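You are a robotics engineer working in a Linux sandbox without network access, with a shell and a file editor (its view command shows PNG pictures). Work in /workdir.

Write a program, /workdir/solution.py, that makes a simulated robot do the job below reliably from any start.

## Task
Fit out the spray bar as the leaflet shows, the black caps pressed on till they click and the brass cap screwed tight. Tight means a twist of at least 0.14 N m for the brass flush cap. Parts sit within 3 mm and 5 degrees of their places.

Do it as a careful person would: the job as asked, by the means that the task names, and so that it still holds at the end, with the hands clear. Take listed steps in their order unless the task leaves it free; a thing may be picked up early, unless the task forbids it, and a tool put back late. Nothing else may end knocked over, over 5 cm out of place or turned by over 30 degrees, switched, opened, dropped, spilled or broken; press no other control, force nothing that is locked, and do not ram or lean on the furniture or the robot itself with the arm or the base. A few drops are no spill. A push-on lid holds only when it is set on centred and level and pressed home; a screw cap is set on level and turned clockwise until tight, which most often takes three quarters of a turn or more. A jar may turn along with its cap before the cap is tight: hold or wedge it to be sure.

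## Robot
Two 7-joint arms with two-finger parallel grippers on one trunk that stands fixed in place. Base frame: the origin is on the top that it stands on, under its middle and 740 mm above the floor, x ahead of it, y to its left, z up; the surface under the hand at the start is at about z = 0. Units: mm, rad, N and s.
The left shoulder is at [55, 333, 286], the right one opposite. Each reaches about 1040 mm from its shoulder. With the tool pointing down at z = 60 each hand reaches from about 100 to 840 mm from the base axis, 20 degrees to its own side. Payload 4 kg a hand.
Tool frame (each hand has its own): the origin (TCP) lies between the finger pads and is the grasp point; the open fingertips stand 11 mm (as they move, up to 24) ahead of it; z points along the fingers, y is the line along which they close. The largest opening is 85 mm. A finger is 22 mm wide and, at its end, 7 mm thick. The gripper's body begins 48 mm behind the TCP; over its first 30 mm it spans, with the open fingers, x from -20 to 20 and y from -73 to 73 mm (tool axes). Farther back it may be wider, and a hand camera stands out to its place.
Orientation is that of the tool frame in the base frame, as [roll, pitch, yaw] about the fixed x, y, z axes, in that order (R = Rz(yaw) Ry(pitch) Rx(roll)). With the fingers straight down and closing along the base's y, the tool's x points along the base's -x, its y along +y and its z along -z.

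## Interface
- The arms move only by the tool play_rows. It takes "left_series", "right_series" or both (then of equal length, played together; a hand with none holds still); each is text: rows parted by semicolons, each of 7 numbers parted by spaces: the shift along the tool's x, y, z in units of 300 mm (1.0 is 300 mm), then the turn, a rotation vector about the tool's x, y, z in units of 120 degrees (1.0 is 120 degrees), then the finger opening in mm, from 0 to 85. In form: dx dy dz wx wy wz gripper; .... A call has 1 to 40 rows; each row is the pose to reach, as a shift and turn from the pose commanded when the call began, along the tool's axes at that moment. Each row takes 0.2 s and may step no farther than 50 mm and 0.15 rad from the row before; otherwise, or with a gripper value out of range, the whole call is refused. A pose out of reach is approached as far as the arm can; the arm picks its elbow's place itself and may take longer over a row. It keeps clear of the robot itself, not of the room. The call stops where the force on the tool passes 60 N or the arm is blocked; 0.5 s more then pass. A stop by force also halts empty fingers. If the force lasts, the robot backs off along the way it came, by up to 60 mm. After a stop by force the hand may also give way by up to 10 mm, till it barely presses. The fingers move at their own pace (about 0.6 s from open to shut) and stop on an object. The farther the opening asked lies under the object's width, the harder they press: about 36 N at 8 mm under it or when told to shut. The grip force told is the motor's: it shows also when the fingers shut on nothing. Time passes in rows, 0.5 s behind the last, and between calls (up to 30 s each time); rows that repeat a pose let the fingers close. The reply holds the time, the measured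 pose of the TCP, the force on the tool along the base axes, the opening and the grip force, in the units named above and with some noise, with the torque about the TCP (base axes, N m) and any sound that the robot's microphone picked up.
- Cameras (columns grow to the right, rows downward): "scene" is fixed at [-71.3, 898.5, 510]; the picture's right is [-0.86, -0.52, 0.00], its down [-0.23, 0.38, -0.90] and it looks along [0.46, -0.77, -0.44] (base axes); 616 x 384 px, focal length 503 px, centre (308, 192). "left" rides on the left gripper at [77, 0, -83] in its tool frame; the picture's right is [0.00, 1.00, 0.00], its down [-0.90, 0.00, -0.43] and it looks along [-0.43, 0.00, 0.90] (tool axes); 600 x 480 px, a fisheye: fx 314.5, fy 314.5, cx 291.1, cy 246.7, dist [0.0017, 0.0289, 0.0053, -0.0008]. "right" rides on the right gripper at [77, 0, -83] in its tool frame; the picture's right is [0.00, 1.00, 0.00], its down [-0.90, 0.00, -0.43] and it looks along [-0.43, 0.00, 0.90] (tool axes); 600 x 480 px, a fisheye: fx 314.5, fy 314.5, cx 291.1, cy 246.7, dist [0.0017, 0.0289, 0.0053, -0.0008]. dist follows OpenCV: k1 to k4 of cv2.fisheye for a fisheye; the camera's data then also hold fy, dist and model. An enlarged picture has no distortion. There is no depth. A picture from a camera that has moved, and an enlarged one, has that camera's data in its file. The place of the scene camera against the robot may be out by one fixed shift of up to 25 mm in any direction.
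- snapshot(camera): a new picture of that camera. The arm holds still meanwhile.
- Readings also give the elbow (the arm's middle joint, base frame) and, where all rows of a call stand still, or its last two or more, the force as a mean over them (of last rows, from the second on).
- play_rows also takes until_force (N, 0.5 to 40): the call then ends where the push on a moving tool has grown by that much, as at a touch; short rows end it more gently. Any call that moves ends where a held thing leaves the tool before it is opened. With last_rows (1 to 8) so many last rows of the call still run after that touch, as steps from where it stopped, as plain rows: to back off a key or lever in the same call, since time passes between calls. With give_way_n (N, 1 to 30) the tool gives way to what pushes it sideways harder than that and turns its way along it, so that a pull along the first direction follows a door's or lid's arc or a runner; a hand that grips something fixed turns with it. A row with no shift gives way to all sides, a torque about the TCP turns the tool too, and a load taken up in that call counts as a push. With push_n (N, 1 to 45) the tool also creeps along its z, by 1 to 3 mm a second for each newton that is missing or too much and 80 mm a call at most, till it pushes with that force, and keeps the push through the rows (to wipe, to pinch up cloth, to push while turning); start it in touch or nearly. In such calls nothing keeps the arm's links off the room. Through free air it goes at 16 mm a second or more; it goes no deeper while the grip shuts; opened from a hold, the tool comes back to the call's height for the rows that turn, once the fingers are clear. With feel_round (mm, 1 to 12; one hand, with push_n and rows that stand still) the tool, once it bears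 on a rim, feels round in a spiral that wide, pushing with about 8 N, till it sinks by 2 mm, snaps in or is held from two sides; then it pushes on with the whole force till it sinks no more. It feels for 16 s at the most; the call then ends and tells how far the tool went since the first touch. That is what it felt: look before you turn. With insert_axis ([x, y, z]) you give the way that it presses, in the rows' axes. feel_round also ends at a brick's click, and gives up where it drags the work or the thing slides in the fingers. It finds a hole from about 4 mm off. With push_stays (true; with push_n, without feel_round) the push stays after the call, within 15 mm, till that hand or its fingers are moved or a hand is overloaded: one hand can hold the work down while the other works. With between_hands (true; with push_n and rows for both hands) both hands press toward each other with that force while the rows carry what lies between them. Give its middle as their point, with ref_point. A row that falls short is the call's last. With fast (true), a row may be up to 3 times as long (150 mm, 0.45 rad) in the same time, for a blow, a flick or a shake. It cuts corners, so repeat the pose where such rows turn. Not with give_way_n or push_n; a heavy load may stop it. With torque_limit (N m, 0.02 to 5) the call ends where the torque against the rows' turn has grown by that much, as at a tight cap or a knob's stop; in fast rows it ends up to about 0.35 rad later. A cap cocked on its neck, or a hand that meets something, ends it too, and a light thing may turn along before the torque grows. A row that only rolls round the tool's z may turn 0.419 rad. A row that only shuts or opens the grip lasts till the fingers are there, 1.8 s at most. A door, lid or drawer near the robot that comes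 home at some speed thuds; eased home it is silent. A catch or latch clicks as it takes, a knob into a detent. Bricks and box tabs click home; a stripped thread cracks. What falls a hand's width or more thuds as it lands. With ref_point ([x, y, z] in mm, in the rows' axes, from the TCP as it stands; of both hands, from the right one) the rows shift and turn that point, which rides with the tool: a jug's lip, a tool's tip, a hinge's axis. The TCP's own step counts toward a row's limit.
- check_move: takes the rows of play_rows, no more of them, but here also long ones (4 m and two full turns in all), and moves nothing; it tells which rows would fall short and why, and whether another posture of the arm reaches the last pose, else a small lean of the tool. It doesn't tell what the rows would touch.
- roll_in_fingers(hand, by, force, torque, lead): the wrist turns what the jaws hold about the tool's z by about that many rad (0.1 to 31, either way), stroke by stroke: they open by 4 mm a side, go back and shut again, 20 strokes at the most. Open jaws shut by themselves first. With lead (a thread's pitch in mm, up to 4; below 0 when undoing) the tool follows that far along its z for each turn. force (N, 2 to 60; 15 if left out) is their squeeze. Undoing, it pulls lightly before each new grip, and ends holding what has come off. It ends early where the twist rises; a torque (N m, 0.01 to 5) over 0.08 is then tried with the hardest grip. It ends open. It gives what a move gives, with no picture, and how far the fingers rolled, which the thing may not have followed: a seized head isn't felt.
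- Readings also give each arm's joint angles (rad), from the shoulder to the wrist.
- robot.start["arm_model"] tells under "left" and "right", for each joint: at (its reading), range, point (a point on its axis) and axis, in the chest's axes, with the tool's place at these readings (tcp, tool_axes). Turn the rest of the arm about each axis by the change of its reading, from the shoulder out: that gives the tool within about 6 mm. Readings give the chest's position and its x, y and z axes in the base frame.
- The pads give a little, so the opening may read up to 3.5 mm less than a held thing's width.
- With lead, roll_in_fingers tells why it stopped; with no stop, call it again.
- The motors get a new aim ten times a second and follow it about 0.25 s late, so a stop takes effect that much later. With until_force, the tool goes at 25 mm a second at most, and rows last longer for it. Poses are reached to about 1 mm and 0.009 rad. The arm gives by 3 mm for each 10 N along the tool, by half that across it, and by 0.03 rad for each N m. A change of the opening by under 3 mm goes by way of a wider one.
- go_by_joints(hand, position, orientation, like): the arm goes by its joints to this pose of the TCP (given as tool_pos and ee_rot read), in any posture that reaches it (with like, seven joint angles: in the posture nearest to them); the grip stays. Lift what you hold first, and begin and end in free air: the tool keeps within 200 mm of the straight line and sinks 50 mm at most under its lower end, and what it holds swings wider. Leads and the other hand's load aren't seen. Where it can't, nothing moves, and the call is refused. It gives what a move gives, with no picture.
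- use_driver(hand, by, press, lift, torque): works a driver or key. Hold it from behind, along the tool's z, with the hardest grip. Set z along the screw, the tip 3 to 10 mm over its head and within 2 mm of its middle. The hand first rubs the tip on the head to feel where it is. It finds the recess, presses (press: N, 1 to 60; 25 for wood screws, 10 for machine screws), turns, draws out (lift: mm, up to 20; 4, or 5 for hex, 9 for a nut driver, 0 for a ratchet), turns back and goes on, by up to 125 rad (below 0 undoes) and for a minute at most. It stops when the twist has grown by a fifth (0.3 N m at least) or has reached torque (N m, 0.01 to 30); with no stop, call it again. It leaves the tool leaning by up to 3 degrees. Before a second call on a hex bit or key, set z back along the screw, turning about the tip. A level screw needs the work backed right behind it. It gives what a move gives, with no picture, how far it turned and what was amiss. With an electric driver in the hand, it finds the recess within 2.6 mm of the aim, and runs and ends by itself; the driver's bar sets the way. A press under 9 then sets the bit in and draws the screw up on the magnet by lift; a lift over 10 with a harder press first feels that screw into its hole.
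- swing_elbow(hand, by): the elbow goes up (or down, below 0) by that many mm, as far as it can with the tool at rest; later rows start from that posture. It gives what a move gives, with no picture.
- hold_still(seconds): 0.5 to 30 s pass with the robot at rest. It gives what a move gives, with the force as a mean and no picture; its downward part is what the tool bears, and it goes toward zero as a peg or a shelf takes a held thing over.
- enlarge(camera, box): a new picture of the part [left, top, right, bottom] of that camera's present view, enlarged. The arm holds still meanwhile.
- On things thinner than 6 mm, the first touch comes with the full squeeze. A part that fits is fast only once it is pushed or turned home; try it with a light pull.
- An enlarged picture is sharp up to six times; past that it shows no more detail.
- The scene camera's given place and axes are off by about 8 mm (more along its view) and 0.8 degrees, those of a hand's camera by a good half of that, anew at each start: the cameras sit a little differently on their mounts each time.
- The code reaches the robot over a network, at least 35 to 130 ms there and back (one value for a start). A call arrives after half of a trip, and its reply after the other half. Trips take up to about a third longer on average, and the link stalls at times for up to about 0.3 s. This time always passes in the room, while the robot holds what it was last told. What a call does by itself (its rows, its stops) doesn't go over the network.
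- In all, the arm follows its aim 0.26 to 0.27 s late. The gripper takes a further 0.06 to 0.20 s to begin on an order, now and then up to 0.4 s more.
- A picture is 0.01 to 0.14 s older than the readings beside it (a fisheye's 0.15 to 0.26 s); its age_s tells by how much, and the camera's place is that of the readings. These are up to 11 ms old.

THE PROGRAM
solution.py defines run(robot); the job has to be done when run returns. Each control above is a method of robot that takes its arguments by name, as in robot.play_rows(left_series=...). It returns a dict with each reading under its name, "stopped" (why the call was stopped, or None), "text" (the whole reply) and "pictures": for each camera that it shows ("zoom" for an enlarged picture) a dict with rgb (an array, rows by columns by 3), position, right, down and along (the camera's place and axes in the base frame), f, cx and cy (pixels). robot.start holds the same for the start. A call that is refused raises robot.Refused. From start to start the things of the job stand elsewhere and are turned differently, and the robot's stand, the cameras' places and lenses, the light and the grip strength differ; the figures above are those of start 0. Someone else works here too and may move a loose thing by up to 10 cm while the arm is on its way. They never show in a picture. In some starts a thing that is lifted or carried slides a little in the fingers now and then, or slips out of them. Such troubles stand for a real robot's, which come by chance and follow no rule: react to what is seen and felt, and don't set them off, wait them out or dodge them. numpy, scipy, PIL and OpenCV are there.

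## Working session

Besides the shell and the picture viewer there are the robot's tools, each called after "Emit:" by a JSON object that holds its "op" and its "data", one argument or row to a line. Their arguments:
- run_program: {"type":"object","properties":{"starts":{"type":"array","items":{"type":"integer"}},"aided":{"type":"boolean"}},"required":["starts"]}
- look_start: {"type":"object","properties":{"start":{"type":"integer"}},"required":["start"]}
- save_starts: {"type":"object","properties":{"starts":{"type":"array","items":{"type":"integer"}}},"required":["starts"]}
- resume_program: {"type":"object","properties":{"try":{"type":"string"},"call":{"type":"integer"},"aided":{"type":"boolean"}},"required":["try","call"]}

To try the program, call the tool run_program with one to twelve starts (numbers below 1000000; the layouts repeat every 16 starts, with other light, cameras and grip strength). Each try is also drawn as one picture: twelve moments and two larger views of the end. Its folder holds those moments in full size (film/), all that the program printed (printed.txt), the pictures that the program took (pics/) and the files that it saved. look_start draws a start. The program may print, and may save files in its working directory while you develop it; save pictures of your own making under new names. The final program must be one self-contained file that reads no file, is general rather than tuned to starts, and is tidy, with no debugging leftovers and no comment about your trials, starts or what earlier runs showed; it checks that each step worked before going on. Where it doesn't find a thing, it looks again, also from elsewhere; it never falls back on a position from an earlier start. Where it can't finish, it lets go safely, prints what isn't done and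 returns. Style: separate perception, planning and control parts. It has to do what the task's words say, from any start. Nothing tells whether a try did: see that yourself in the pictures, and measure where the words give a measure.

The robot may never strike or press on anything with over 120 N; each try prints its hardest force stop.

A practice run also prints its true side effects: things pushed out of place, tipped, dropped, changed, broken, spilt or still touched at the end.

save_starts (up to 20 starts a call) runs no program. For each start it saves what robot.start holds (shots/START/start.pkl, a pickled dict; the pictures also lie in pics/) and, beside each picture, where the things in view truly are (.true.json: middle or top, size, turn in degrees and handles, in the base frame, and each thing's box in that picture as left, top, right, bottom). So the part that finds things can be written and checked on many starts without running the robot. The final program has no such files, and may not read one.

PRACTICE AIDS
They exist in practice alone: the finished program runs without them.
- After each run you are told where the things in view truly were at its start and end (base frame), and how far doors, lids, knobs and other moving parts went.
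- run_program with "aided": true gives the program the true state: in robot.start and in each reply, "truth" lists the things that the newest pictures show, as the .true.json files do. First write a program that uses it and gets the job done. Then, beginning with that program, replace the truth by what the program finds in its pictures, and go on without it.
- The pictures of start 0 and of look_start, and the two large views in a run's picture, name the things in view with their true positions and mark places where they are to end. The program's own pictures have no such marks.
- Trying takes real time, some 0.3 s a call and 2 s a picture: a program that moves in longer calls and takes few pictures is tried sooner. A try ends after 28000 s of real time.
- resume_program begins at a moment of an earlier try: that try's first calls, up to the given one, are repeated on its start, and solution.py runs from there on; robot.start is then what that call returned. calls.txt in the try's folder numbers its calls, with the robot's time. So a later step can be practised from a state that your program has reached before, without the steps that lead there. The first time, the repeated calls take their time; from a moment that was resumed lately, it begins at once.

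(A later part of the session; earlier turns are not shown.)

```bash
cd /workdir; sed -n 1,430p src/2_perception.py
```

```text
# ======================================================================================
# Perception: cameras, colours, the bar, the things around it and the parts
# ======================================================================================

def ramp(values, zero, one):
    return np.clip((values - zero) / (one - zero), 0, 1).astype(np.float32)


# How much a pixel looks like a thing, from log red/green (a), log green/blue (b) and log
# brightness (l), each taken against the table's.
LOOKS = {
    "strainer": lambda a, b, l: ramp(a, -0.2, -0.5) * ramp(b, -0.3, -0.1),
    "red tip": lambda a, b, l: ramp(a, 0.25, 0.7),
    "blue tip": lambda a, b, l: ramp(0.55 * a + 0.84 * b, -0.45, -0.75),
    "yellow tip": lambda a, b, l: ramp(b, 0.25, 0.7) * ramp(a, -0.3, -0.1),
    "brass cap": lambda a, b, l: ramp(b, 0.15, 0.45) * ramp(a, -0.3, -0.1),
    "black cap": lambda a, b, l: ramp(np.hypot(a, b), 0.75, 0.55)
    * np.maximum(ramp(l, -0.15, -0.45) * ramp(b, -0.04, -0.16), 0.5 * ramp(l, -0.55, -0.95)),
    "white": lambda a, b, l: ramp(b, -0.08, -0.18) * ramp(l, -0.6, -0.3) * ramp(a, -0.4, -0.25),
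    "table": lambda a, b, l: ramp(np.hypot(a, b), 0.2, 0.1) * ramp(l, -1.0, -0.7),
}
YELLOW_BEYOND_BRASS = 0.83


def log_colours(rgb):
    r, g, b = cv2.split(np.log(cv2.GaussianBlur(rgb.astype(np.float32), (0, 0), 0.8) + 4))
    return np.dstack([r - g, g - b, g])


def sample(image, pixels, outside=0.0):
    """The image's values at pixels of shape (..., 2)."""
    flat = np.asarray(pixels, np.float32).reshape(-1, 2)
    grid = np.vstack([flat, np.zeros((-len(flat) % 512 or 512, 2), np.float32)]).reshape(-1, 512, 2)
    values = cv2.remap(image, grid, None, cv2.INTER_LINEAR, borderValue=(outside,) * 4)
    return values.reshape(-1, *image.shape[2:])[:len(flat)].reshape(*np.shape(pixels)[:-1], *image.shape[2:])


class Camera:
    """What is learnt about a hand camera: how it sits on its mount and how it sees the table."""

    def __init__(self, picture):
        self.lens = {key: picture[key] for key in ("f", "fy", "cx", "cy", "dist", "model") if key in picture}
        self.size = np.array(picture["rgb"].shape[1::-1])
        self.mount = np.zeros(6)
        self.table_tints = []

    def learn_table(self, rgb):
        """Takes the commonest colour of a wide picture from above for the table's."""
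        colours = log_colours(rgb)[:len(rgb) // 2:3, ::3].reshape(-1, 3)
        colours = colours[colours[:, 2] > np.percentile(colours[:, 2], 30)]
        tint = np.array([np.median(colours[:, 0]), np.percentile(colours[:, 1], 70)])
        for _ in range(4):
            tint = np.median(colours[np.linalg.norm(colours[:, :2] - tint, axis=1) < 0.1, :2], axis=0)
        self.table_tints.append(tint)

    def sight(self, position, rotation):
        """The geometry of the wide picture that it would take from this pose of the tool."""
        right, down, along = (rotation @ CAMERA_AXES).T
        return Sight(dict(self.lens, position=position + rotation @ CAMERA_PLACE,
                          right=right, down=down, along=along), self.mount)


class Sight:
    """The geometry of one picture, corrected for how the camera sits on its mount."""

    def __init__(self, picture, mount):
        u, _, vt = np.linalg.svd(np.column_stack([picture[k] for k in ("right", "down", "along")]))
        self.given_axes, self.given_place = u @ vt, np.array(picture["position"], float)
        self.focal = np.array([picture["f"], picture.get("fy", picture["f"])])
        self.centre = np.array([picture["cx"], picture["cy"]]) - 0.5
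        self.dist = np.array(picture["dist"]) if picture.get("model") == "fisheye" else None
        self.tool_rotation = self.given_axes @ CAMERA_AXES.T
        self.tool_position = self.given_place - self.tool_rotation @ CAMERA_PLACE
        self.remount(mount)

    def remount(self, mount):
        self.place = self.given_place + self.given_axes @ mount[:3]
        self.axes = self.given_axes @ turn(mount[3:])

    def _bend(self, angle):
        return 1 + sum(k * angle ** (2 * i + 2) for i, k in enumerate(self.dist))

    def project(self, points):
        q = (points - self.place) @ self.axes
        if self.dist is None:
            return self.centre + self.focal * q[..., :2] / np.maximum(q[..., 2:], 1.0)
        r = np.linalg.norm(q[..., :2], axis=-1, keepdims=True) + 1e-9
        angle = np.minimum(np.arctan2(r, q[..., 2:]), 1.6)
        return self.centre + self.focal * q[..., :2] * angle * self._bend(angle) / r

    def rays(self, pixels):
        q = (pixels - self.centre) / self.focal
        if self.dist is None:
            return unit(np.concatenate([q, np.ones_like(q[..., :1])], -1)) @ self.axes.T
        angle = bent = np.linalg.norm(q, axis=-1, keepdims=True) + 1e-12
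        for _ in range(10):
            angle = bent / self._bend(angle)
        return np.concatenate([q * np.sin(angle) / bent, np.cos(angle)], -1) @ self.axes.T

    def on_plane(self, pixels, z):
        rays = self.rays(pixels)
        return self.place + rays * (z - self.place[2]) / np.minimum(rays[..., 2:], -1e-3)

    def scale(self, point):
        """Pixels per mm at the point."""
        return self.focal[0] / np.linalg.norm(point - self.place)

    def in_tool(self, points):
        return (points - self.tool_position) @ self.tool_rotation


class View(Sight):
    """A picture from a hand camera, with its hand's opening and the other hand's blocks."""

    def __init__(self, picture, camera, opening, other_hand=()):
        super().__init__(picture, camera.mount)
        self.rgb, self.camera, self.opening, self.other_hand = picture["rgb"], camera, opening, list(other_hand)
        self.size = np.array(self.rgb.shape[1::-1])
        self.tone = np.log(cv2.GaussianBlur(self.rgb.astype(np.float32), (0, 0), 0.7) + 14)
        colours = log_colours(self.rgb)
        tint = np.median(camera.table_tints, axis=0)
        on_table = np.linalg.norm(colours[..., :2] - tint, axis=2) < 0.1
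        brightness = np.percentile(colours[on_table, 2] if on_table.mean() > 0.1 else colours[..., 2], 70)
        self.colours = colours - np.r_[tint, brightness].astype(np.float32)
        self._looks = {}

    @cached_property
    def fingers(self):
        return self.hand_cover().astype(np.float32)

    def looks(self, kind):
        if kind not in self._looks:
            self._looks[kind] = LOOKS[kind](*cv2.split(self.colours))
        return self._looks[kind]

    def within(self, pixels, margin=0):
        return np.all((pixels >= margin) & (pixels <= self.size - 1 - margin), axis=-1)

    def cover(self, bodies, grow=0):
        """The pixels that convex bodies, given by their corners, take up."""
        mask = np.zeros(self.rgb.shape[:2], np.uint8)
        for body in bodies:
            if self.dist is None:
                parts = [body]
            else:
                # Straight edges bend in a fisheye, so the body is drawn as many small cells.
                parts = [body] if np.ptp(body, axis=0).max() < 70 else split_body(body)
            for points in parts:
                if ((points - self.place) @ self.axes[:, 2]).max() > 0:
                    pixels = np.clip(self.project(points), -3000, 3000)
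                    cv2.fillConvexPoly(mask, cv2.convexHull(pixels.round().astype(np.int32)), 1)
        return cv2.dilate(mask, disc(grow)) > 0

    def hand_cover(self, grow=0):
        blocks = finger_blocks(self.opening) + [PALM]
        return self.cover([b @ self.tool_rotation.T + self.tool_position for b in blocks], grow)

    def open_pixels(self, bodies=(), grow=3):
        """The pixels that show neither the hands, nor the lens's dark corners, nor these bodies."""
        rows, columns = np.indices(self.rgb.shape[:2])
        lit = np.hypot(columns - self.centre[0], rows - self.centre[1]) < 1.1 * self.focal[0]
        return lit & ~self.hand_cover(12) & ~self.cover(self.other_hand + list(bodies), grow)


def disc(radius):
    size = 2 * int(round(radius)) + 1
    return cv2.getStructuringElement(cv2.MORPH_ELLIPSE, (size, size))


def split_body(vertices, pieces=6):
    """Small triangles that make up the surface of a convex body."""
    steps = [(i, j) for i in range(pieces) for j in range(pieces - i)]
    cells = np.array([[(i, j), (i + 1, j), (i, j + 1)] for i, j in steps]
                     + [[(i + 1, j + 1), (i + 1, j), (i, j + 1)] for i, j in steps if i + j < pieces - 1]) / pieces
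    return [a + cell @ [b - a, c - a] for a, b, c in vertices[ConvexHull(vertices).simplices] for cell in cells]


# ---- The bar, the racks and the leaflet, found in plan views ----

class Plan:
    """A grid over the table on to which pictures are laid."""

    CELL = 4.0
    XS, YS = np.arange(-160, 900, CELL), np.arange(-800, 800, CELL)

    @classmethod
    def lay(cls, view, image, z):
        x, y = np.meshgrid(cls.XS, cls.YS, indexing="ij")
        return sample(image.astype(np.float32), view.project(np.dstack([x, y, np.full(x.shape, z)])))

    @classmethod
    def standing_out(cls, views, z, look=None):
        """-1 where any view shows the table in a cell; else up to +1 where one shows the look, or anything."""
        thing, table = 0, 0
        for view in views:
            seen = view.open_pixels()
            thing = np.maximum(thing, cls.lay(view, seen * (view.looks(look) if look else 1), z))
            table = np.maximum(table, cls.lay(view, seen * view.looks("table"), z))
        return thing * (1 - table) - table

    @classmethod
    def read(cls, plan, points):
        return sample(plan, (points[..., 1::-1] - [cls.YS[0], cls.XS[0]]) / cls.CELL)

    @classmethod
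    def best_match(cls, plan, patches, bearings):
        """The pose (x, y, bearing) at which a pattern fits the plan best, and its score up to 1.

        The pattern is made of rectangles (x0, x1, y0, y1, weight) in the thing's own axes.
        """
        points, weights = [], []
        for x0, x1, y0, y1, weight in patches:
            grid = corners(*(np.linspace(a, b, int(abs(b - a) / 3) + 2) for a, b in ((x0, x1), (y0, y1))), (0,))
            points.append(grid)
            weights.append(np.full(len(grid), weight / len(grid)))
        points, weights = np.vstack(points), np.concatenate(weights)
        weights /= np.abs(weights).sum()
        half = int(np.linalg.norm(points, axis=1).max() / cls.CELL) + 1
        best, start = -np.inf, None
        for bearing in bearings:
            kernel = np.zeros((2 * half + 1, 2 * half + 1), np.float32)
            cells = np.round(points @ about_z(bearing).T / cls.CELL).astype(int) + half
            np.add.at(kernel, (cells[:, 0], cells[:, 1]), weights)
            _, score, _, (j, i) = cv2.minMaxLoc(cv2.filter2D(plan, -1, kernel, borderType=cv2.BORDER_CONSTANT))
            if score > best:
                best, start = score, np.array([cls.XS[i], cls.YS[j], bearing])

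        def score_at(pose):
            return cls.read(plan, points @ about_z(pose[2]).T + pose * [1, 1, 0]) @ weights

        for step in (2.0, 1.0, 1.0, 0.5):
            start = max((start + d * step * [1, 1, 0.008] for d in corners(*[(-1, 0, 1)] * 3)), key=score_at)
        return start, score_at(start)


HALF_TURN = np.radians(np.arange(0, 180, 3))


def find_bar(views):
    """The bar from its row of six brass ports, or None. Its two ends are not told apart yet."""
    patches = []
    for x in (np.arange(6) - 2.5) * Bar.PITCH:
        patches += [(x - 9, x + 9, -9, 9, 1.0), (x - 9, x + 9, 22, 26, -0.25), (x - 9, x + 9, -26, -22, -0.25)]
    patches += [(x - 4, x + 4, -9, 9, -0.5) for x in (np.arange(5) - 2) * Bar.PITCH]
    found = []
    for view in views:
        brass = cv2.morphologyEx(view.looks("brass cap"), cv2.MORPH_CLOSE, disc(5))
        plan = Plan.lay(view, (2 * brass - 1) * view.open_pixels(), 56)
        found.append(Plan.best_match(plan, patches, HALF_TURN))
    pose, score = max(found, key=lambda f: f[1])
    return Bar(*pose) if score > 0.6 else None


def find_leaflet(views):
    """The pose of the leaflet's front edge, or None."""
    half = LEAFLET_WIDTH / 2
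    patches = [(-half + 2, half - 2, 2, 14, 1.5), (-half + 20, half - 20, 14, 110, 1.0), (-half, half, -14, -2, -1.5)]
    for side in (-1, 1):
        patches += [(side * (half + x0), side * (half + x1), y0, y1, weight) for x0, x1, y0, y1, weight in
                    ((-14, -2, 2, 20, 0.6), (2, 14, 0, 20, -0.6), (40, 80, 5, 40, -0.4))]
    pose, score = Plan.best_match(Plan.standing_out(views, 2), patches, np.radians(np.arange(-180, 1, 2)))
    return pose if score > 0.58 else None


def find_far_edge(views, leaflet):
    """The pose of the table's edge behind the leaflet; that of the leaflet's back if it is not seen."""
    plan = Plan.standing_out(views, 0)
    strip = corners(np.r_[-900:-220:6, 226:901:6], (3, 7, 12), (0,))

    def contrast(pose):
        beyond, before = (Plan.read(plan, strip * [1, side, 0] @ about_z(pose[2]).T + pose * [1, 1, 0]) for side in (1, -1))
        return np.mean(np.clip(beyond, 0, 1) * np.clip(-before, 0, 1) - np.clip(-beyond, 0, 1))

    def behind(depth, skew):
        return leaflet + depth * level(leaflet[2] + np.pi / 2) + [0, 0, skew]

    best = max((behind(depth, skew) for depth in range(180, 330, 3) for skew in np.arange(-0.2, 0.2, 0.008)), key=contrast)
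    return best if contrast(best) > 0.04 else behind(LEAFLET_DEPTH, 0)


def find_table(views, far_edge):
    """The table top as a solid: the rectangle of its colour that lies before the far edge."""
    plan = Plan.standing_out(views, 0)
    along, depth = np.arange(-1400, 1401, Plan.CELL), np.arange(0, -1000, -Plan.CELL)
    place = lambda points: points @ about_z(far_edge[2]).T + far_edge * [1, 1, 0]
    cells = Plan.read(plan, place(corners(along, depth, (0,)))).reshape(len(along), len(depth))

    def first_gap(lines):
        """How many of the lines pass before one that shows hardly any table."""
        table, other = (lines < -0.5).sum(1), (lines > 0.5).sum(1)
        return np.argmax(np.r_[(other > 15) & (table < 0.1 * other), True][30:]) + 29

    middle = len(along) // 2
    ends = along[middle - first_gap(cells[middle::-1, :150])], along[middle + first_gap(cells[middle:, :150])]
    near = depth[first_gap(cells[(along > ends[0]) & (along < ends[1])].T)]
    return Solid(place(corners(ends, (near, 0), (-100, 200))))


def find_racks(views, others):
    """The poses of the white racks, apart from the other solids."""
    x, y, height = RACK_LENGTH / 2, RACK_WIDTH / 2, np.mean(RACK_HEIGHTS)
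    patches = [(-x + 2, x - 2, -y + 2, y - 2, 2.0), (-x, x, y + 2, y + 10, -1.0), (-x, x, -y - 10, -y - 2, -1.0),
               (x + 2, x + 10, -y, y, -0.3), (-x - 10, -x - 2, -y, y, -0.3)]
    plan = Plan.standing_out(views, height, "white")
    cells = corners(Plan.XS, Plan.YS, (height - 1,))
    racks, taken = [], list(others)
    for _ in range(3):
        for solid in taken:
            plan[solid.distance(cells).reshape(plan.shape) < 3] = 0
        pose, score = Plan.best_match(plan, patches, HALF_TURN)
        if score < 0.55:
            break
        racks.append(pose)
        taken = [rack_solid(*pose)]
    return racks


def has_moved(view, surface, hidden_by):
    """Whether the table shows at points that lay on a white thing."""
    pixels = view.project(surface)
    seen = sample(view.open_pixels(hidden_by).astype(np.float32), pixels) > 0.99
    seen &= unit(surface - view.place)[:, 2] < -0.55
    return seen.sum() >= 8 and sample(view.looks("table"), pixels[seen]).mean() > 0.3


# ---- Calibrating a hand camera on the bar's ports ----

def port_scores(view, centre, shifts):
    """How well the rims of a port at the centre, shifted in the picture, lie on edges."""
    grey = view.tone[..., :2].mean(2)
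    slope = np.dstack([cv2.Sobel(grey, -1, 1, 0), cv2.Sobel(grey, -1, 0, 1)])
    total = 0
    for rim in Bar.PORT_RIMS:
        pixels = view.project(lathe([rim], 48) + centre)
        across = unit((np.roll(pixels, 1, 0) - np.roll(pixels, -1, 0))[:, ::-1] * [1, -1])
        total = total + np.sqrt(np.abs((sample(slope, pixels + shifts[:, None]) * across).sum(2))).mean(1)
    return total


def shift_grid(reach, step):
    steps = np.arange(-reach, reach + 1e-6, step)
    return corners(steps, steps, (0,))[:, :2]


def ports_in_view(view, bar, ports):
    outlines = {k: view.project(lathe([(11, 0)], 12) + bar.port(k)) for k in ports}
    return [k for k, pixels in outlines.items()
            if view.within(pixels, 4).all() and sample(view.fingers, pixels).max() == 0]


def measure_ports(view, bar, ports, reach):
    """{port: (pixel of its middle, strength of its rims)} for the ports in view."""
    ports = ports_in_view(view, bar, ports)
    if not ports:
        return {}
    scale = view.scale(bar.port(ports[len(ports) // 2]))
    shifts = shift_grid(reach * scale, 0.4 * scale)
    scores = {k: port_scores(view, bar.port(k), shifts) for k in ports}
    side = int(round(np.sqrt(len(shifts))))
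    together = sum(cv2.dilate(s.reshape(side, side), disc(reach)).ravel() for s in scores.values())
    near = np.linalg.norm(shifts - shifts[together.argmax()], axis=1) < max(0.7 * reach, 2.5) * scale
    found = {}
    for k in ports:
        fine = shifts[near][scores[k][near].argmax()] + shift_grid(0.4 * scale, 0.05 * scale)
        strengths = port_scores(view, bar.port(k), fine)
        found[k] = (view.project(bar.port(k)) + fine[strengths.argmax()], strengths.max())
    return found


def port_likeness(view, bar, port):
    """How dark a port's bore is and how plain its rims are; the flush port has neither."""
    middle = sample(view.tone[..., 1], view.project(lathe([(1, -3), (3, -3)], 12) + bar.port(port)))
    ring = sample(view.tone[..., 1], view.project(lathe([(8.7, 0)], 24) + bar.port(port)))
    scale = view.scale(bar.port(port))
    return np.median(ring) - np.median(middle) + port_scores(view, bar.port(port), shift_grid(scale, scale / 4)).max()


def orient_bar(views, bar):
    """The bar with its inlet and its flush port told apart in calibrated views, or None if they don't show it."""
    first, last = ([port_likeness(view, bar, port) for view in views if ports_in_view(view, bar, [port])] for port in (0, 5))
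    if not first or not last or abs(np.mean(first) - np.mean(last)) < 0.7:
        return None
    return Bar(*bar.origin[:2], bar.bearing + np.pi * (np.mean(last) > np.mean(first)))


def calibrate(views, bar, ports):
    """The camera's mount, the bar as this arm finds it, and the usual misfit in mm."""
    spread = np.array([4, 4, 10, 0.01, 0.01, 0.01])
    guess = np.r_[np.zeros(6), bar.origin[:2], bar.bearing]

    def misfits(x, marks):
        for view in views:
            view.remount(x[:6])
        centres = [Bar(*x[6:]).port(k) for k in range(6)]
        errors = [(v.project(centres[k]) - pixel) / v.scale(centres[k]) for v, k, pixel in marks]
        return np.r_[np.ravel(errors), 0.2 * x[:6] / spread]

    misfit = np.inf
    for reach, tolerance in ((16, 1.5), (8, 0.8), (4, 0.4), (1.6, 0.25)):
        misfits(guess, [])
        marks = [(view, k, pixel) for view in views
                 for k, (pixel, _) in measure_ports(view, Bar(*guess[6:]), ports, reach).items()]
        if len({id(mark[0]) for mark in marks}) < 3:
            return np.zeros(6), bar, np.inf
        fit = least_squares(misfits, guess, args=(marks,), loss="soft_l1", f_scale=tolerance, x_scale="jac")
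        guess, misfit = fit.x, np.percentile(np.abs(fit.fun[:-6]), 80)
    return guess[:6], Bar(*guess[6:]), misfit


# ---- Spotting parts in wide pictures ----

def blobs(mask):
    count, labels, stats, centres = cv2.connectedComponentsWithStats(mask.astype(np.uint8))
    return [(labels == i, centres[i], stats[i, cv2.CC_STAT_AREA]) for i in range(1, count)
            if stats[i, cv2.CC_STAT_AREA] >= 12]


def spot_parts(view, usable):
    """Parts among the pixels usable for their kind, each taken to stand upright on the table."""
    found = []

    def note(kind, pixel, height):
        spot = view.on_plane(pixel, height)
        if unit(spot - view.place)[2] < -0.45:
            found.append(Part(kind, spot * [1, 1, 0]))

    for kind in ("strainer", "red tip", "blue tip", "brass cap"):
        whole = cv2.morphologyEx(view.looks(kind), cv2.MORPH_CLOSE, disc(1)) > 0.5
```

```bash
cd /workdir; sed -n 431,850p src/2_perception.py
```

```text
        for blob, pixel, area in blobs(whole & usable[kind]):
            area = area / view.scale(view.on_plane(pixel, 15)) ** 2
            if not 90 < area < 1400:
                continue
            if kind == "brass cap" and np.percentile(view.colours[blob, 1], 75) > YELLOW_BEYOND_BRASS:
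                note("yellow tip", pixel, 12)
            else:
                note(kind, pixel, 23 if kind == "strainer" else 12)

    # A black cap is the core of a dark patch that, with its hole filled, is as thick as a cap and no larger.
    dark = (view.looks("black cap") > 0.6) & usable["black cap"]
    dark = binary_fill_holes(cv2.morphologyEx(dark.astype(np.uint8), cv2.MORPH_CLOSE, disc(2)))
    dark &= ~((view.looks("blue tip") > 0.9) & (view.colours[..., 2] > -1.6))
    depth = cv2.distanceTransform(dark.astype(np.uint8), cv2.DIST_L2, 5)
    rows, columns = np.nonzero(depth > 2)
    reach = np.linalg.norm(view.on_plane(np.c_[columns, rows].astype(float), 13) - view.place, axis=1)
    thickness = np.zeros(depth.shape, np.float32)
    thickness[rows, columns] = depth[rows, columns] * reach / view.focal[0]
    for blob, _, area in blobs(cv2.dilate((thickness > 8.5).astype(np.uint8), disc(2))):
        core = np.argwhere(blob & (thickness > 0.85 * thickness[blob].max()))[:, ::-1].mean(0)
        if thickness[blob].max() < 23 and area / view.scale(view.on_plane(core, 13)) ** 2 < 1500:
            note("black cap", core, 13)
    return found


# ---- Fitting a part's shape to close pictures ----

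Fit = namedtuple("Fit", "part quality")
Edges = namedtuple("Edges", "local pixels across on_outline")
PLAIN_FIT = 0.5


def part_edges(view, part, count):
    """Points on a part's outline and rims that the view can see, with their normals."""
    shape = part.shape
    hulls = []
    for piece in shape.pieces:
        pixels = view.project(part.place(piece))
        order = cv2.convexHull(pixels.astype(np.float32), returnPoints=False)[:, 0]
        sides = np.roll(pixels[order], -1, 0) - pixels[order]
        hulls.append((piece[order], pixels[order], np.linalg.norm(sides, axis=1), unit(sides[:, ::-1] * [1, -1])))
    spacing = max(hull[2].sum() for hull in hulls) / count
    local, across, on_outline = [], [], []
    for index, (points, _, lengths, normals) in enumerate(hulls):
        ends = np.r_[0, np.cumsum(lengths)]
        along = np.arange(spacing / 2, ends[-1], spacing)
        k = np.searchsorted(ends, along) - 1
        share = ((along - ends[k]) / lengths[k])[:, None]
        marks = points[k] * (1 - share) + np.roll(points, -1, 0)[k] * share
        pixels = view.project(part.place(marks))
        free = np.ones(len(marks), bool)
        for _, vertices, _, outward in hulls[:index] + hulls[index + 1:]:
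            free &= (pixels @ outward.T - (vertices * outward).sum(1)).max(1) > 0
        local.append(marks[free])
        across.append(normals[k][free])
        on_outline.append(np.full(free.sum(), index >= len(hulls) - len(shape.coloured)))

    eye = (view.place - part.foot) @ frame_along(part.axis)
    for radius, height in shape.rims:
        marks = lathe([(radius, height)], max(12, int(0.6 * count * radius / shape.radius)))
        pixels = view.project(part.place(marks))
        path = marks[:, None] + unit(eye - marks)[:, None] * np.arange(0.8, 36, 0.8)[:, None]
        inner = np.min([(pixels @ outward.T - (vertices * outward).sum(1)).max(1)
                        for _, vertices, _, outward in hulls], axis=0) < -0.7 * view.scale(part.middle)
        free = inner & ~shape.contains(path).any(1)
        local.append(marks[free])
        across.append(unit((np.roll(pixels, 1, 0) - np.roll(pixels, -1, 0))[:, ::-1] * [1, -1])[free])
        on_outline.append(np.zeros(free.sum(), bool))

    local, across, on_outline = np.vstack(local), np.vstack(across), np.concatenate(on_outline)
    points = part.place(local)
    pixels = view.project(points)
    between_pads = np.abs(view.in_tool(points)[:, 1]) < view.opening / 2 - 1
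    near_tool = np.linalg.norm(view.in_tool(part.middle)[:2]) < 40 and view.in_tool(part.middle)[2] < 45
    seen = view.within(pixels, 4) & ((sample(view.fingers, pixels) == 0) | (between_pads & near_tool))
    return Edges(local[seen], pixels[seen], across[seen], on_outline[seen])


def seek_edges(view, kind, edges, reach):
    """For each edge point, how many pixels out along its normal the picture's edge lies, and its strength."""
    pad = 4
    steps = np.arange(-np.ceil(2 * reach) - pad, np.ceil(2 * reach) + pad + 1) / 2
    line = edges.pixels[:, None] + steps[:, None] * edges.across[:, None]
    line = np.clip(line, 0, view.size - 1)
    tone, looks = sample(view.tone, line), sample(view.looks(kind), line)
    contrast = np.linalg.norm(tone[:, pad + 2:-pad + 2] - tone[:, pad - 2:-pad - 2], axis=2)
    fading = np.clip(looks[:, :-2 * pad] - looks[:, 2 * pad:], 0, 1) * edges.on_outline[:, None]
    steps = steps[pad:-pad]
    score = np.sqrt(contrast) * (0.4 + fading) * (1 - 0.25 * (steps / steps[-1]) ** 2)
    row, best = np.arange(len(score)), score[:, 1:-1].argmax(1) + 1
    before, peak, after = (score[row, best + i] for i in (-1, 0, 1))
    fraction = np.clip(0.5 * (before - after) / np.minimum(before - 2 * peak + after, -1e-6), -1, 1)
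    strength = ramp(contrast[row, best], 0.03, 0.15) * (peak >= np.maximum(before, after))
    return steps[best] + fraction / 2, strength


def nudged(part, change):
    """The part shifted by change[:3] and tilted about its middle by change[3:]."""
    axis = unit(frame_along(part.axis) @ np.r_[change[3:], 1])
    return Part(part.kind, part.middle + change[:3] - axis * part.shape.length / 2, axis)


def refine(views, part, prior, reaches=(2.5, 1.6, 1.0, 0.7, 0.6)):
    """Draws a part's edges on to those of the pictures. prior(part) gives what is known
    beforehand, as deviations in units of their spread."""
    for reach in reaches:
        marks = []
        for view in views:
            edges, scale = part_edges(view, part, 70), view.scale(part.middle)
            if len(edges.local):
                offsets, strength = seek_edges(view, part.kind, edges, max(reach * scale, 1.5))
                noise = np.hypot(0.5, 2.0 / scale) * max(1, reach)
                marks.append((view, edges, edges.pixels + offsets[:, None] * edges.across, strength, scale, noise))
        if not marks:
            return part
        start, basis = part, frame_along(part.axis)

        def misfits(change):
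            moved = nudged(start, change)
            spin = np.cross(start.axis, moved.axis)
            axes = turn(spin) @ basis
            return [((v.project(e.local @ axes.T + moved.foot) - target) * e.across).sum(1) / scale
                    for v, e, target, _, scale, _ in marks], prior(moved)

        change = np.zeros(5)
        flat = lambda pair: np.concatenate(pair[0] + [pair[1]])
        base = misfits(change)
        slopes = np.column_stack([(flat(misfits(d)) - flat(base)) / d.sum() for d in np.diag([0.1] * 3 + [0.005] * 2)])
        noise = np.concatenate([np.full(len(m[3]), m[5]) for m in marks])
        strength = np.concatenate([m[3] for m in marks])
        for _ in range(4):
            errors = (flat(base) + slopes @ change)[:len(noise)]
            weights = np.r_[np.sqrt(strength / (1 + (errors / (0.4 * noise)) ** 2)) / noise, np.ones(len(base[1]))]
            change = -np.linalg.lstsq(slopes * weights[:, None], flat(base) * weights, rcond=None)[0]
        part = nudged(start, change)
    return part


def fit_quality(view, part):
    """From 0 to 1: how well the part's edges and its colour agree with the picture."""
    edges, scale = part_edges(view, part, 70), view.scale(part.middle)
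    if len(edges.local) < 20:
        return 0.0
    offsets, strength = seek_edges(view, part.kind, edges, max(1.0 * scale, 2.5))
    on_edge = np.mean(strength * ramp(np.abs(offsets), max(0.7 * scale, 1.6), max(0.3 * scale, 0.8)))
    body = view.cover([part.place(piece) for piece in part.shape.coloured]) & (view.fingers == 0)
    coloured = view.looks(part.kind)[body].mean() if body.any() else 0.0
    return float(on_edge * ramp(coloured, 0.15, 0.6))


def slide_on_to_colour(view, part, reach):
    """The pixel shift that lays the part best on its colour, and how well it lies there."""
    scale = view.scale(part.middle)
    half = 2 * int(part.shape.length + reach)
    grid = np.dstack(np.meshgrid(*[np.arange(-half, half + 1)] * 2))
    centre = view.project(part.middle)
    picture = sample((view.looks(part.kind) - 0.5) * (view.fingers == 0), centre + grid * scale / 2)
    size = 4 * int(part.shape.length) + 1
    body = np.zeros((size, size), np.uint8)
    for piece in part.shape.coloured:
        pixels = (view.project(part.place(piece)) - centre) * 2 / scale + size // 2
        cv2.fillConvexPoly(body, cv2.convexHull(pixels.round().astype(np.int32)), 1)
    pattern = (1.6 * body - 0.6 * cv2.dilate(body, disc(5))).astype(np.float32)
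    scores = cv2.matchTemplate(picture.astype(np.float32), pattern, cv2.TM_CCORR)
    _, best, _, at = cv2.minMaxLoc(scores)
    return (np.array(at) - (len(scores) - 1) / 2) * scale / 2, 2 * best / np.abs(pattern).sum()


def resting_prior(start, height_spread, tilt_spread):
    """A part keeps the height and the slope of the resting pose that it started from."""
    def prior(part):
        if abs(start.axis[2]) > 0.9:
            tilt = (part.axis - start.axis)[:2]
        else:
            tilt = (part.axis - start.axis)[2:] / 3
        return np.r_[(part.middle - start.middle) / [30, 30, height_spread], tilt / tilt_spread]
    return prior


def fit_resting_part(view, kind, spot, floor=0.0, reach=14):
    """The best fits, best first, of a part that rests near the spot at about the floor's height."""
    starts = []
    for part in resting_poses(kind, spot, np.arange(16) * np.pi / 8):
        part = part.moved(np.eye(3), UP * floor)
        shift, score = slide_on_to_colour(view, part, reach)
        moved = view.on_plane(view.project(part.middle) + shift, part.middle[2]) - part.middle
        starts.append((score, part.moved(np.eye(3), moved)))
    best = max(score for score, _ in starts)
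    chosen = starts[:2] + sorted(starts[2:], key=lambda s: -s[0])[:6]
    fits = []
    for score, start in chosen:
        if score > best - 0.25:
            part = refine([view], start, resting_prior(start, 3.0, 0.01))
            fits.append(Fit(part, fit_quality(view, part)))
    return sorted(fits, key=lambda fit: -fit.quality)


def fit_held_part(view, expected):
    """The fit of a part between the pads, which may have slid or swung from where it is expected."""
    tool = view.tool_rotation

    def prior(part):
        shift, tilt = (part.middle - expected.middle) @ tool, (part.axis - expected.axis) @ tool
        return np.r_[shift[[0, 2]] / 2.5, view.in_tool(part.middle)[1] / 0.5, tilt[1] / 0.01, tilt[[0, 2]] / 0.1]

    starts = []
    for swing in np.radians([0, -8, 8, -17, 17, -28, 28, -40, 40]):
        axis = turn(tool[:, 1] * swing) @ expected.axis
        part = Part(expected.kind, expected.middle - axis * expected.shape.length / 2, axis)
        shift, score = slide_on_to_colour(view, part, 10)
        ray = view.rays(view.project(part.middle) + shift)
        across = ray * ((part.middle - view.place) @ ray) + view.place - part.middle
        starts.append((score, part.moved(np.eye(3), tool[:, [0, 2]] @ (across @ tool)[[0, 2]])))
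    fits = []
    for start in [expected] + [part for _, part in sorted(starts, key=lambda s: -s[0])[:3]]:
        part = refine([view], start, prior, (1.5, 1.2, 1.0, 0.7, 0.6, 0.5))
        fits.append(Fit(part, fit_quality(view, part)))
    best = max(fits, key=lambda fit: fit.quality)
    return fits[0] if fits[0].quality > best.quality - 0.03 else best


def two_view_fit(views, part, floors):
    """The part as all the views place it; it is set on a floor if it plainly rests there."""
    def loose(other):
        return np.r_[(other.middle - part.middle) / 10, (other.axis - part.axis) / 0.15]

    free = refine(views, part, loose) if len(views) > 1 else part
    if min(fit_quality(view, free) for view in views) < PLAIN_FIT - 0.15:
        free = part
    rests = [rest.moved(np.eye(3), UP * floor) for floor in floors
             for rest in resting_poses(part.kind, free.middle, [np.arctan2(free.axis[1], free.axis[0])])
             if rest.axis @ free.axis > np.cos(0.12)]
    rest = min(rests, key=lambda rest: abs(rest.middle[2] - free.middle[2]), default=None)
    if rest is None or abs(free.middle[2] - rest.middle[2]) > (3.5 if len(views) > 1 else 7):
        return free
    on_ray = views[-1].on_plane(views[-1].project(free.middle), rest.middle[2])
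    rest = rest.moved(np.eye(3), on_ray - rest.middle)
    return refine(views[-1:], rest, resting_prior(rest, 0.03, 0.001), (2.0, 1.0, 0.6))


def locate(views, kinds, spot, floors):
    """The fit of the part near the spot: found in the last view, made exact with all of them."""
    fits = [fit for kind in kinds for floor in floors for fit in fit_resting_part(views[-1], kind, spot, floor)]
    best = max(fits, key=lambda fit: fit.quality)
    return Fit(two_view_fit(views, best.part, floors), best.quality)


def sight_held_part(view, expected):
    """The part between the pads as it appears, and the ray to it; None if it can't be made out."""
    fit = fit_held_part(view, expected)
    if fit.quality < PLAIN_FIT - 0.1:
        return None, None
    axis = expected.axis if fit.part.axis @ expected.axis > np.cos(0.06) else fit.part.axis
    return Part(expected.kind, fit.part.middle - axis * expected.shape.length / 2, axis), unit(fit.part.middle - view.place)


def gauge_held_part(view, expected):
    """A part that has been gripped but not lifted, so that its height is known, and by how much
    the picture overstates its distance."""
    part, ray = sight_held_part(view, expected)
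    if part is None:
        return expected, 0.0
    excess = float(np.clip((part.middle - expected.middle)[2] / ray[2], -3.5, 3.5))
    return part.moved(np.eye(3), -excess * ray), excess


def follow_held_part(view, expected, excess):
    """Where the part between the pads now is, or None if it can't be made out.

    The picture tells its distance poorly, so that is kept unless the part has plainly slid.
    """
    part, ray = sight_held_part(view, expected)
    if part is None:
        return None
    shift = part.middle - expected.middle
    along = shift @ ray
    has_slid = np.linalg.norm(shift - along * ray) > 0.7 or abs(along - excess) > 2.5
    return part.moved(np.eye(3), -(excess if has_slid else along) * ray)


def fit_on_port(view, expected):
    """The fit of a part that should stand on a port: its place is known better than its height."""
    def prior(part):
        return np.r_[(part.foot - expected.foot) / [0.15, 0.15, 4.0], part.axis[:2] / 0.02]

    parts = [refine([view], expected.moved(np.eye(3), UP * lift), prior) for lift in (0, 4, 9)]
    return max((Fit(part, fit_quality(view, part)) for part in parts), key=lambda fit: fit.quality)


def is_seated(fit, highest):
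    """Whether the part shows on its port, upright and low enough. Black on grey makes the faintest edges."""
    plain = fit.quality > PLAIN_FIT - 0.15 * (fit.part.shape is QUICK_CAP)
    return plain and fit.part.foot[2] < highest + 2.2 and fit.part.axis[2] > np.cos(0.08)


# ---- What is known about the table ----

def lookalikes(kind):
    """The kinds that a wide picture may mistake for each other."""
    golden = ("yellow tip", "brass cap")
    return golden if kind in golden else (kind,)


def apart(a, b):
    return np.linalg.norm((a.middle - b.middle)[:2])


class Scene:
    """The bar, the things around it, the loose parts and the parts that have been fitted.

    `bars` holds the bar as each hand finds it; the two differ a little.
    """

    def __init__(self):
        self.bar, self.leaflet, self.table = None, None, None
        self.bars = {}
        self.wall, self.racks = [], []
        self.loose = {}
        self.false_alarms = []
        self.fitted = [[] for _ in range(6)]

    def furniture(self):
        solids = [rack_solid(*pose) for pose in self.racks] + ROBOT_SOLIDS
        if self.leaflet is not None:
            solids.append(leaflet_solid(*self.leaflet))
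        return solids

    def solids(self, but_part=None, but_port=None):
        solids = self.furniture() + self.wall + [part.solid for part in self.loose if part is not but_part]
        if self.bar is not None:
            solids += [self.bar.body, self.bar.inlet] + self.bar.feet
            for k in range(6):
                if k != but_port:
                    solids += [self.bar.ports[k]] + [part.solid for part in self.fitted[k]]
        return solids

    def floors(self, part):
        """The heights of the surfaces on which a part that was seen about there may rest."""
        tops = [(rack_solid(*pose), z) for pose in self.racks for z in RACK_HEIGHTS]
        tops += [(solid, solid.high[2]) for solid in [self.bar.body] + self.bar.feet]
        tops += [(solid, z) for solid in self.bar.ports for z in (SEATS[part.shape].rest, SEATS[part.shape].entry)]
        return [0.0] + [z for solid, z in tops if solid.distance(np.array([[*part.middle[:2], solid.low[2] + 3]]))[0] < 3]

    def port_under(self, part):
        """The port on which the part has been set, or None."""
        seated = part.axis[2] > np.cos(0.08) and part.foot[2] < SEATS[part.shape].rest + 3
        return next((k for k in range(6) if seated and np.linalg.norm((self.bar.port(k) - part.foot)[:2]) < 4), None)

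    def find_tall_things(self, views):
        leaflet = find_leaflet(views)
        if leaflet is not None:
            far_edge = find_far_edge(views, leaflet)
            self.leaflet, self.wall, self.table = leaflet, [wall_solid(*far_edge)], find_table(views, far_edge)

    def survey(self, views):
        """Finds the leaflet, the wall, the racks and the parts anew."""
        for view in views:
            view.remount(view.camera.mount)
        self.find_tall_things(views)
        self.racks = []
        self.racks = find_racks(views, self.furniture() + [self.bar.body])
        self.false_alarms = []
        for view in views:
            self.update_parts(view)

    def furniture_has_moved(self, view):
        hidden_by = [solid.vertices for solid in ROBOT_SOLIDS]
        spine = corners(np.linspace(-108, 108, 12), (-4, 4), (min(RACK_HEIGHTS),))
        surfaces = [spine @ about_z(a).T + [x, y, 0] for x, y, a in self.racks]
        if self.leaflet is not None:
            x, y, a = self.leaflet
            surfaces.append(corners(np.linspace(-195, 195, 14), (12,), (20,)) @ about_z(a).T + [x, y, 0])
        return any(has_moved(view, surface, hidden_by) for surface in surfaces)

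    def usable_pixels(self, view):
        """For each kind, the pixels in which nothing known could be mistaken for it."""
        hiding = ROBOT_SOLIDS + [part.solid for stack in self.fitted for part in stack]
        if self.leaflet is not None:
            hiding = hiding + [leaflet_solid(*self.leaflet)]
        usable = dict.fromkeys(SHAPES, view.open_pixels([solid.vertices for solid in hiding], 4))
        brass = view.cover([solid.vertices for solid in self.bar.ports + [self.bar.inlet]], 3)
        dark = view.cover([solid.vertices for solid in self.bar.feet + [self.bar.tube]], 1)
        for kind, mask in (("brass cap", brass), ("yellow tip", brass), ("black cap", dark)):
            usable[kind] = usable[kind] & ~mask
        return usable

    def is_plausible(self, part):
        on_table = self.table is None or self.table.distance(part.middle[None])[0] < -18
        return on_table and not any(apart(part, alarm) < 15 and alarm.kind == part.kind for alarm in self.false_alarms)

    def update_parts(self, view):
        """Merges what a wide picture shows into the loose parts, each kept with its likely error."""
        def error(part):
            ray = part.middle - view.place
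            return 0.01 * np.linalg.norm(ray) / unit(ray)[2] ** 2

        usable = self.usable_pixels(view)
        blocked = view.cover([self.bar.body.vertices] + [rack_solid(*pose).vertices for pose in self.racks])
        spotted = [part for part in spot_parts(view, usable) if self.is_plausible(part)]
        for known, known_error in list(self.loose.items()):
            twins = [part for part in spotted if part.kind in lookalikes(known.kind)
                     and apart(part, known) < 14 + error(known) + known_error]
            if twins:
                twin = min(twins, key=lambda part: apart(part, known))
                spotted.remove(twin)
                if error(twin) < 1.2 * known_error or apart(twin, known) > 4 + 2 * error(twin):
                    self.replace(known, twin, error(twin))
            elif error(known) < 8:
                pixels = view.project(known.solid.vertices)
                if sample((usable[known.kind] & ~blocked).astype(np.float32), pixels).min() > 0.99:
                    del self.loose[known]
        self.loose.update({part: error(part) for part in spotted})

    def replace(self, old, new, error):
        self.loose.pop(old, None)
        self.loose[new] = error

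    def dismiss(self, part):
        self.loose.pop(part, None)
        self.false_alarms.append(part)
```

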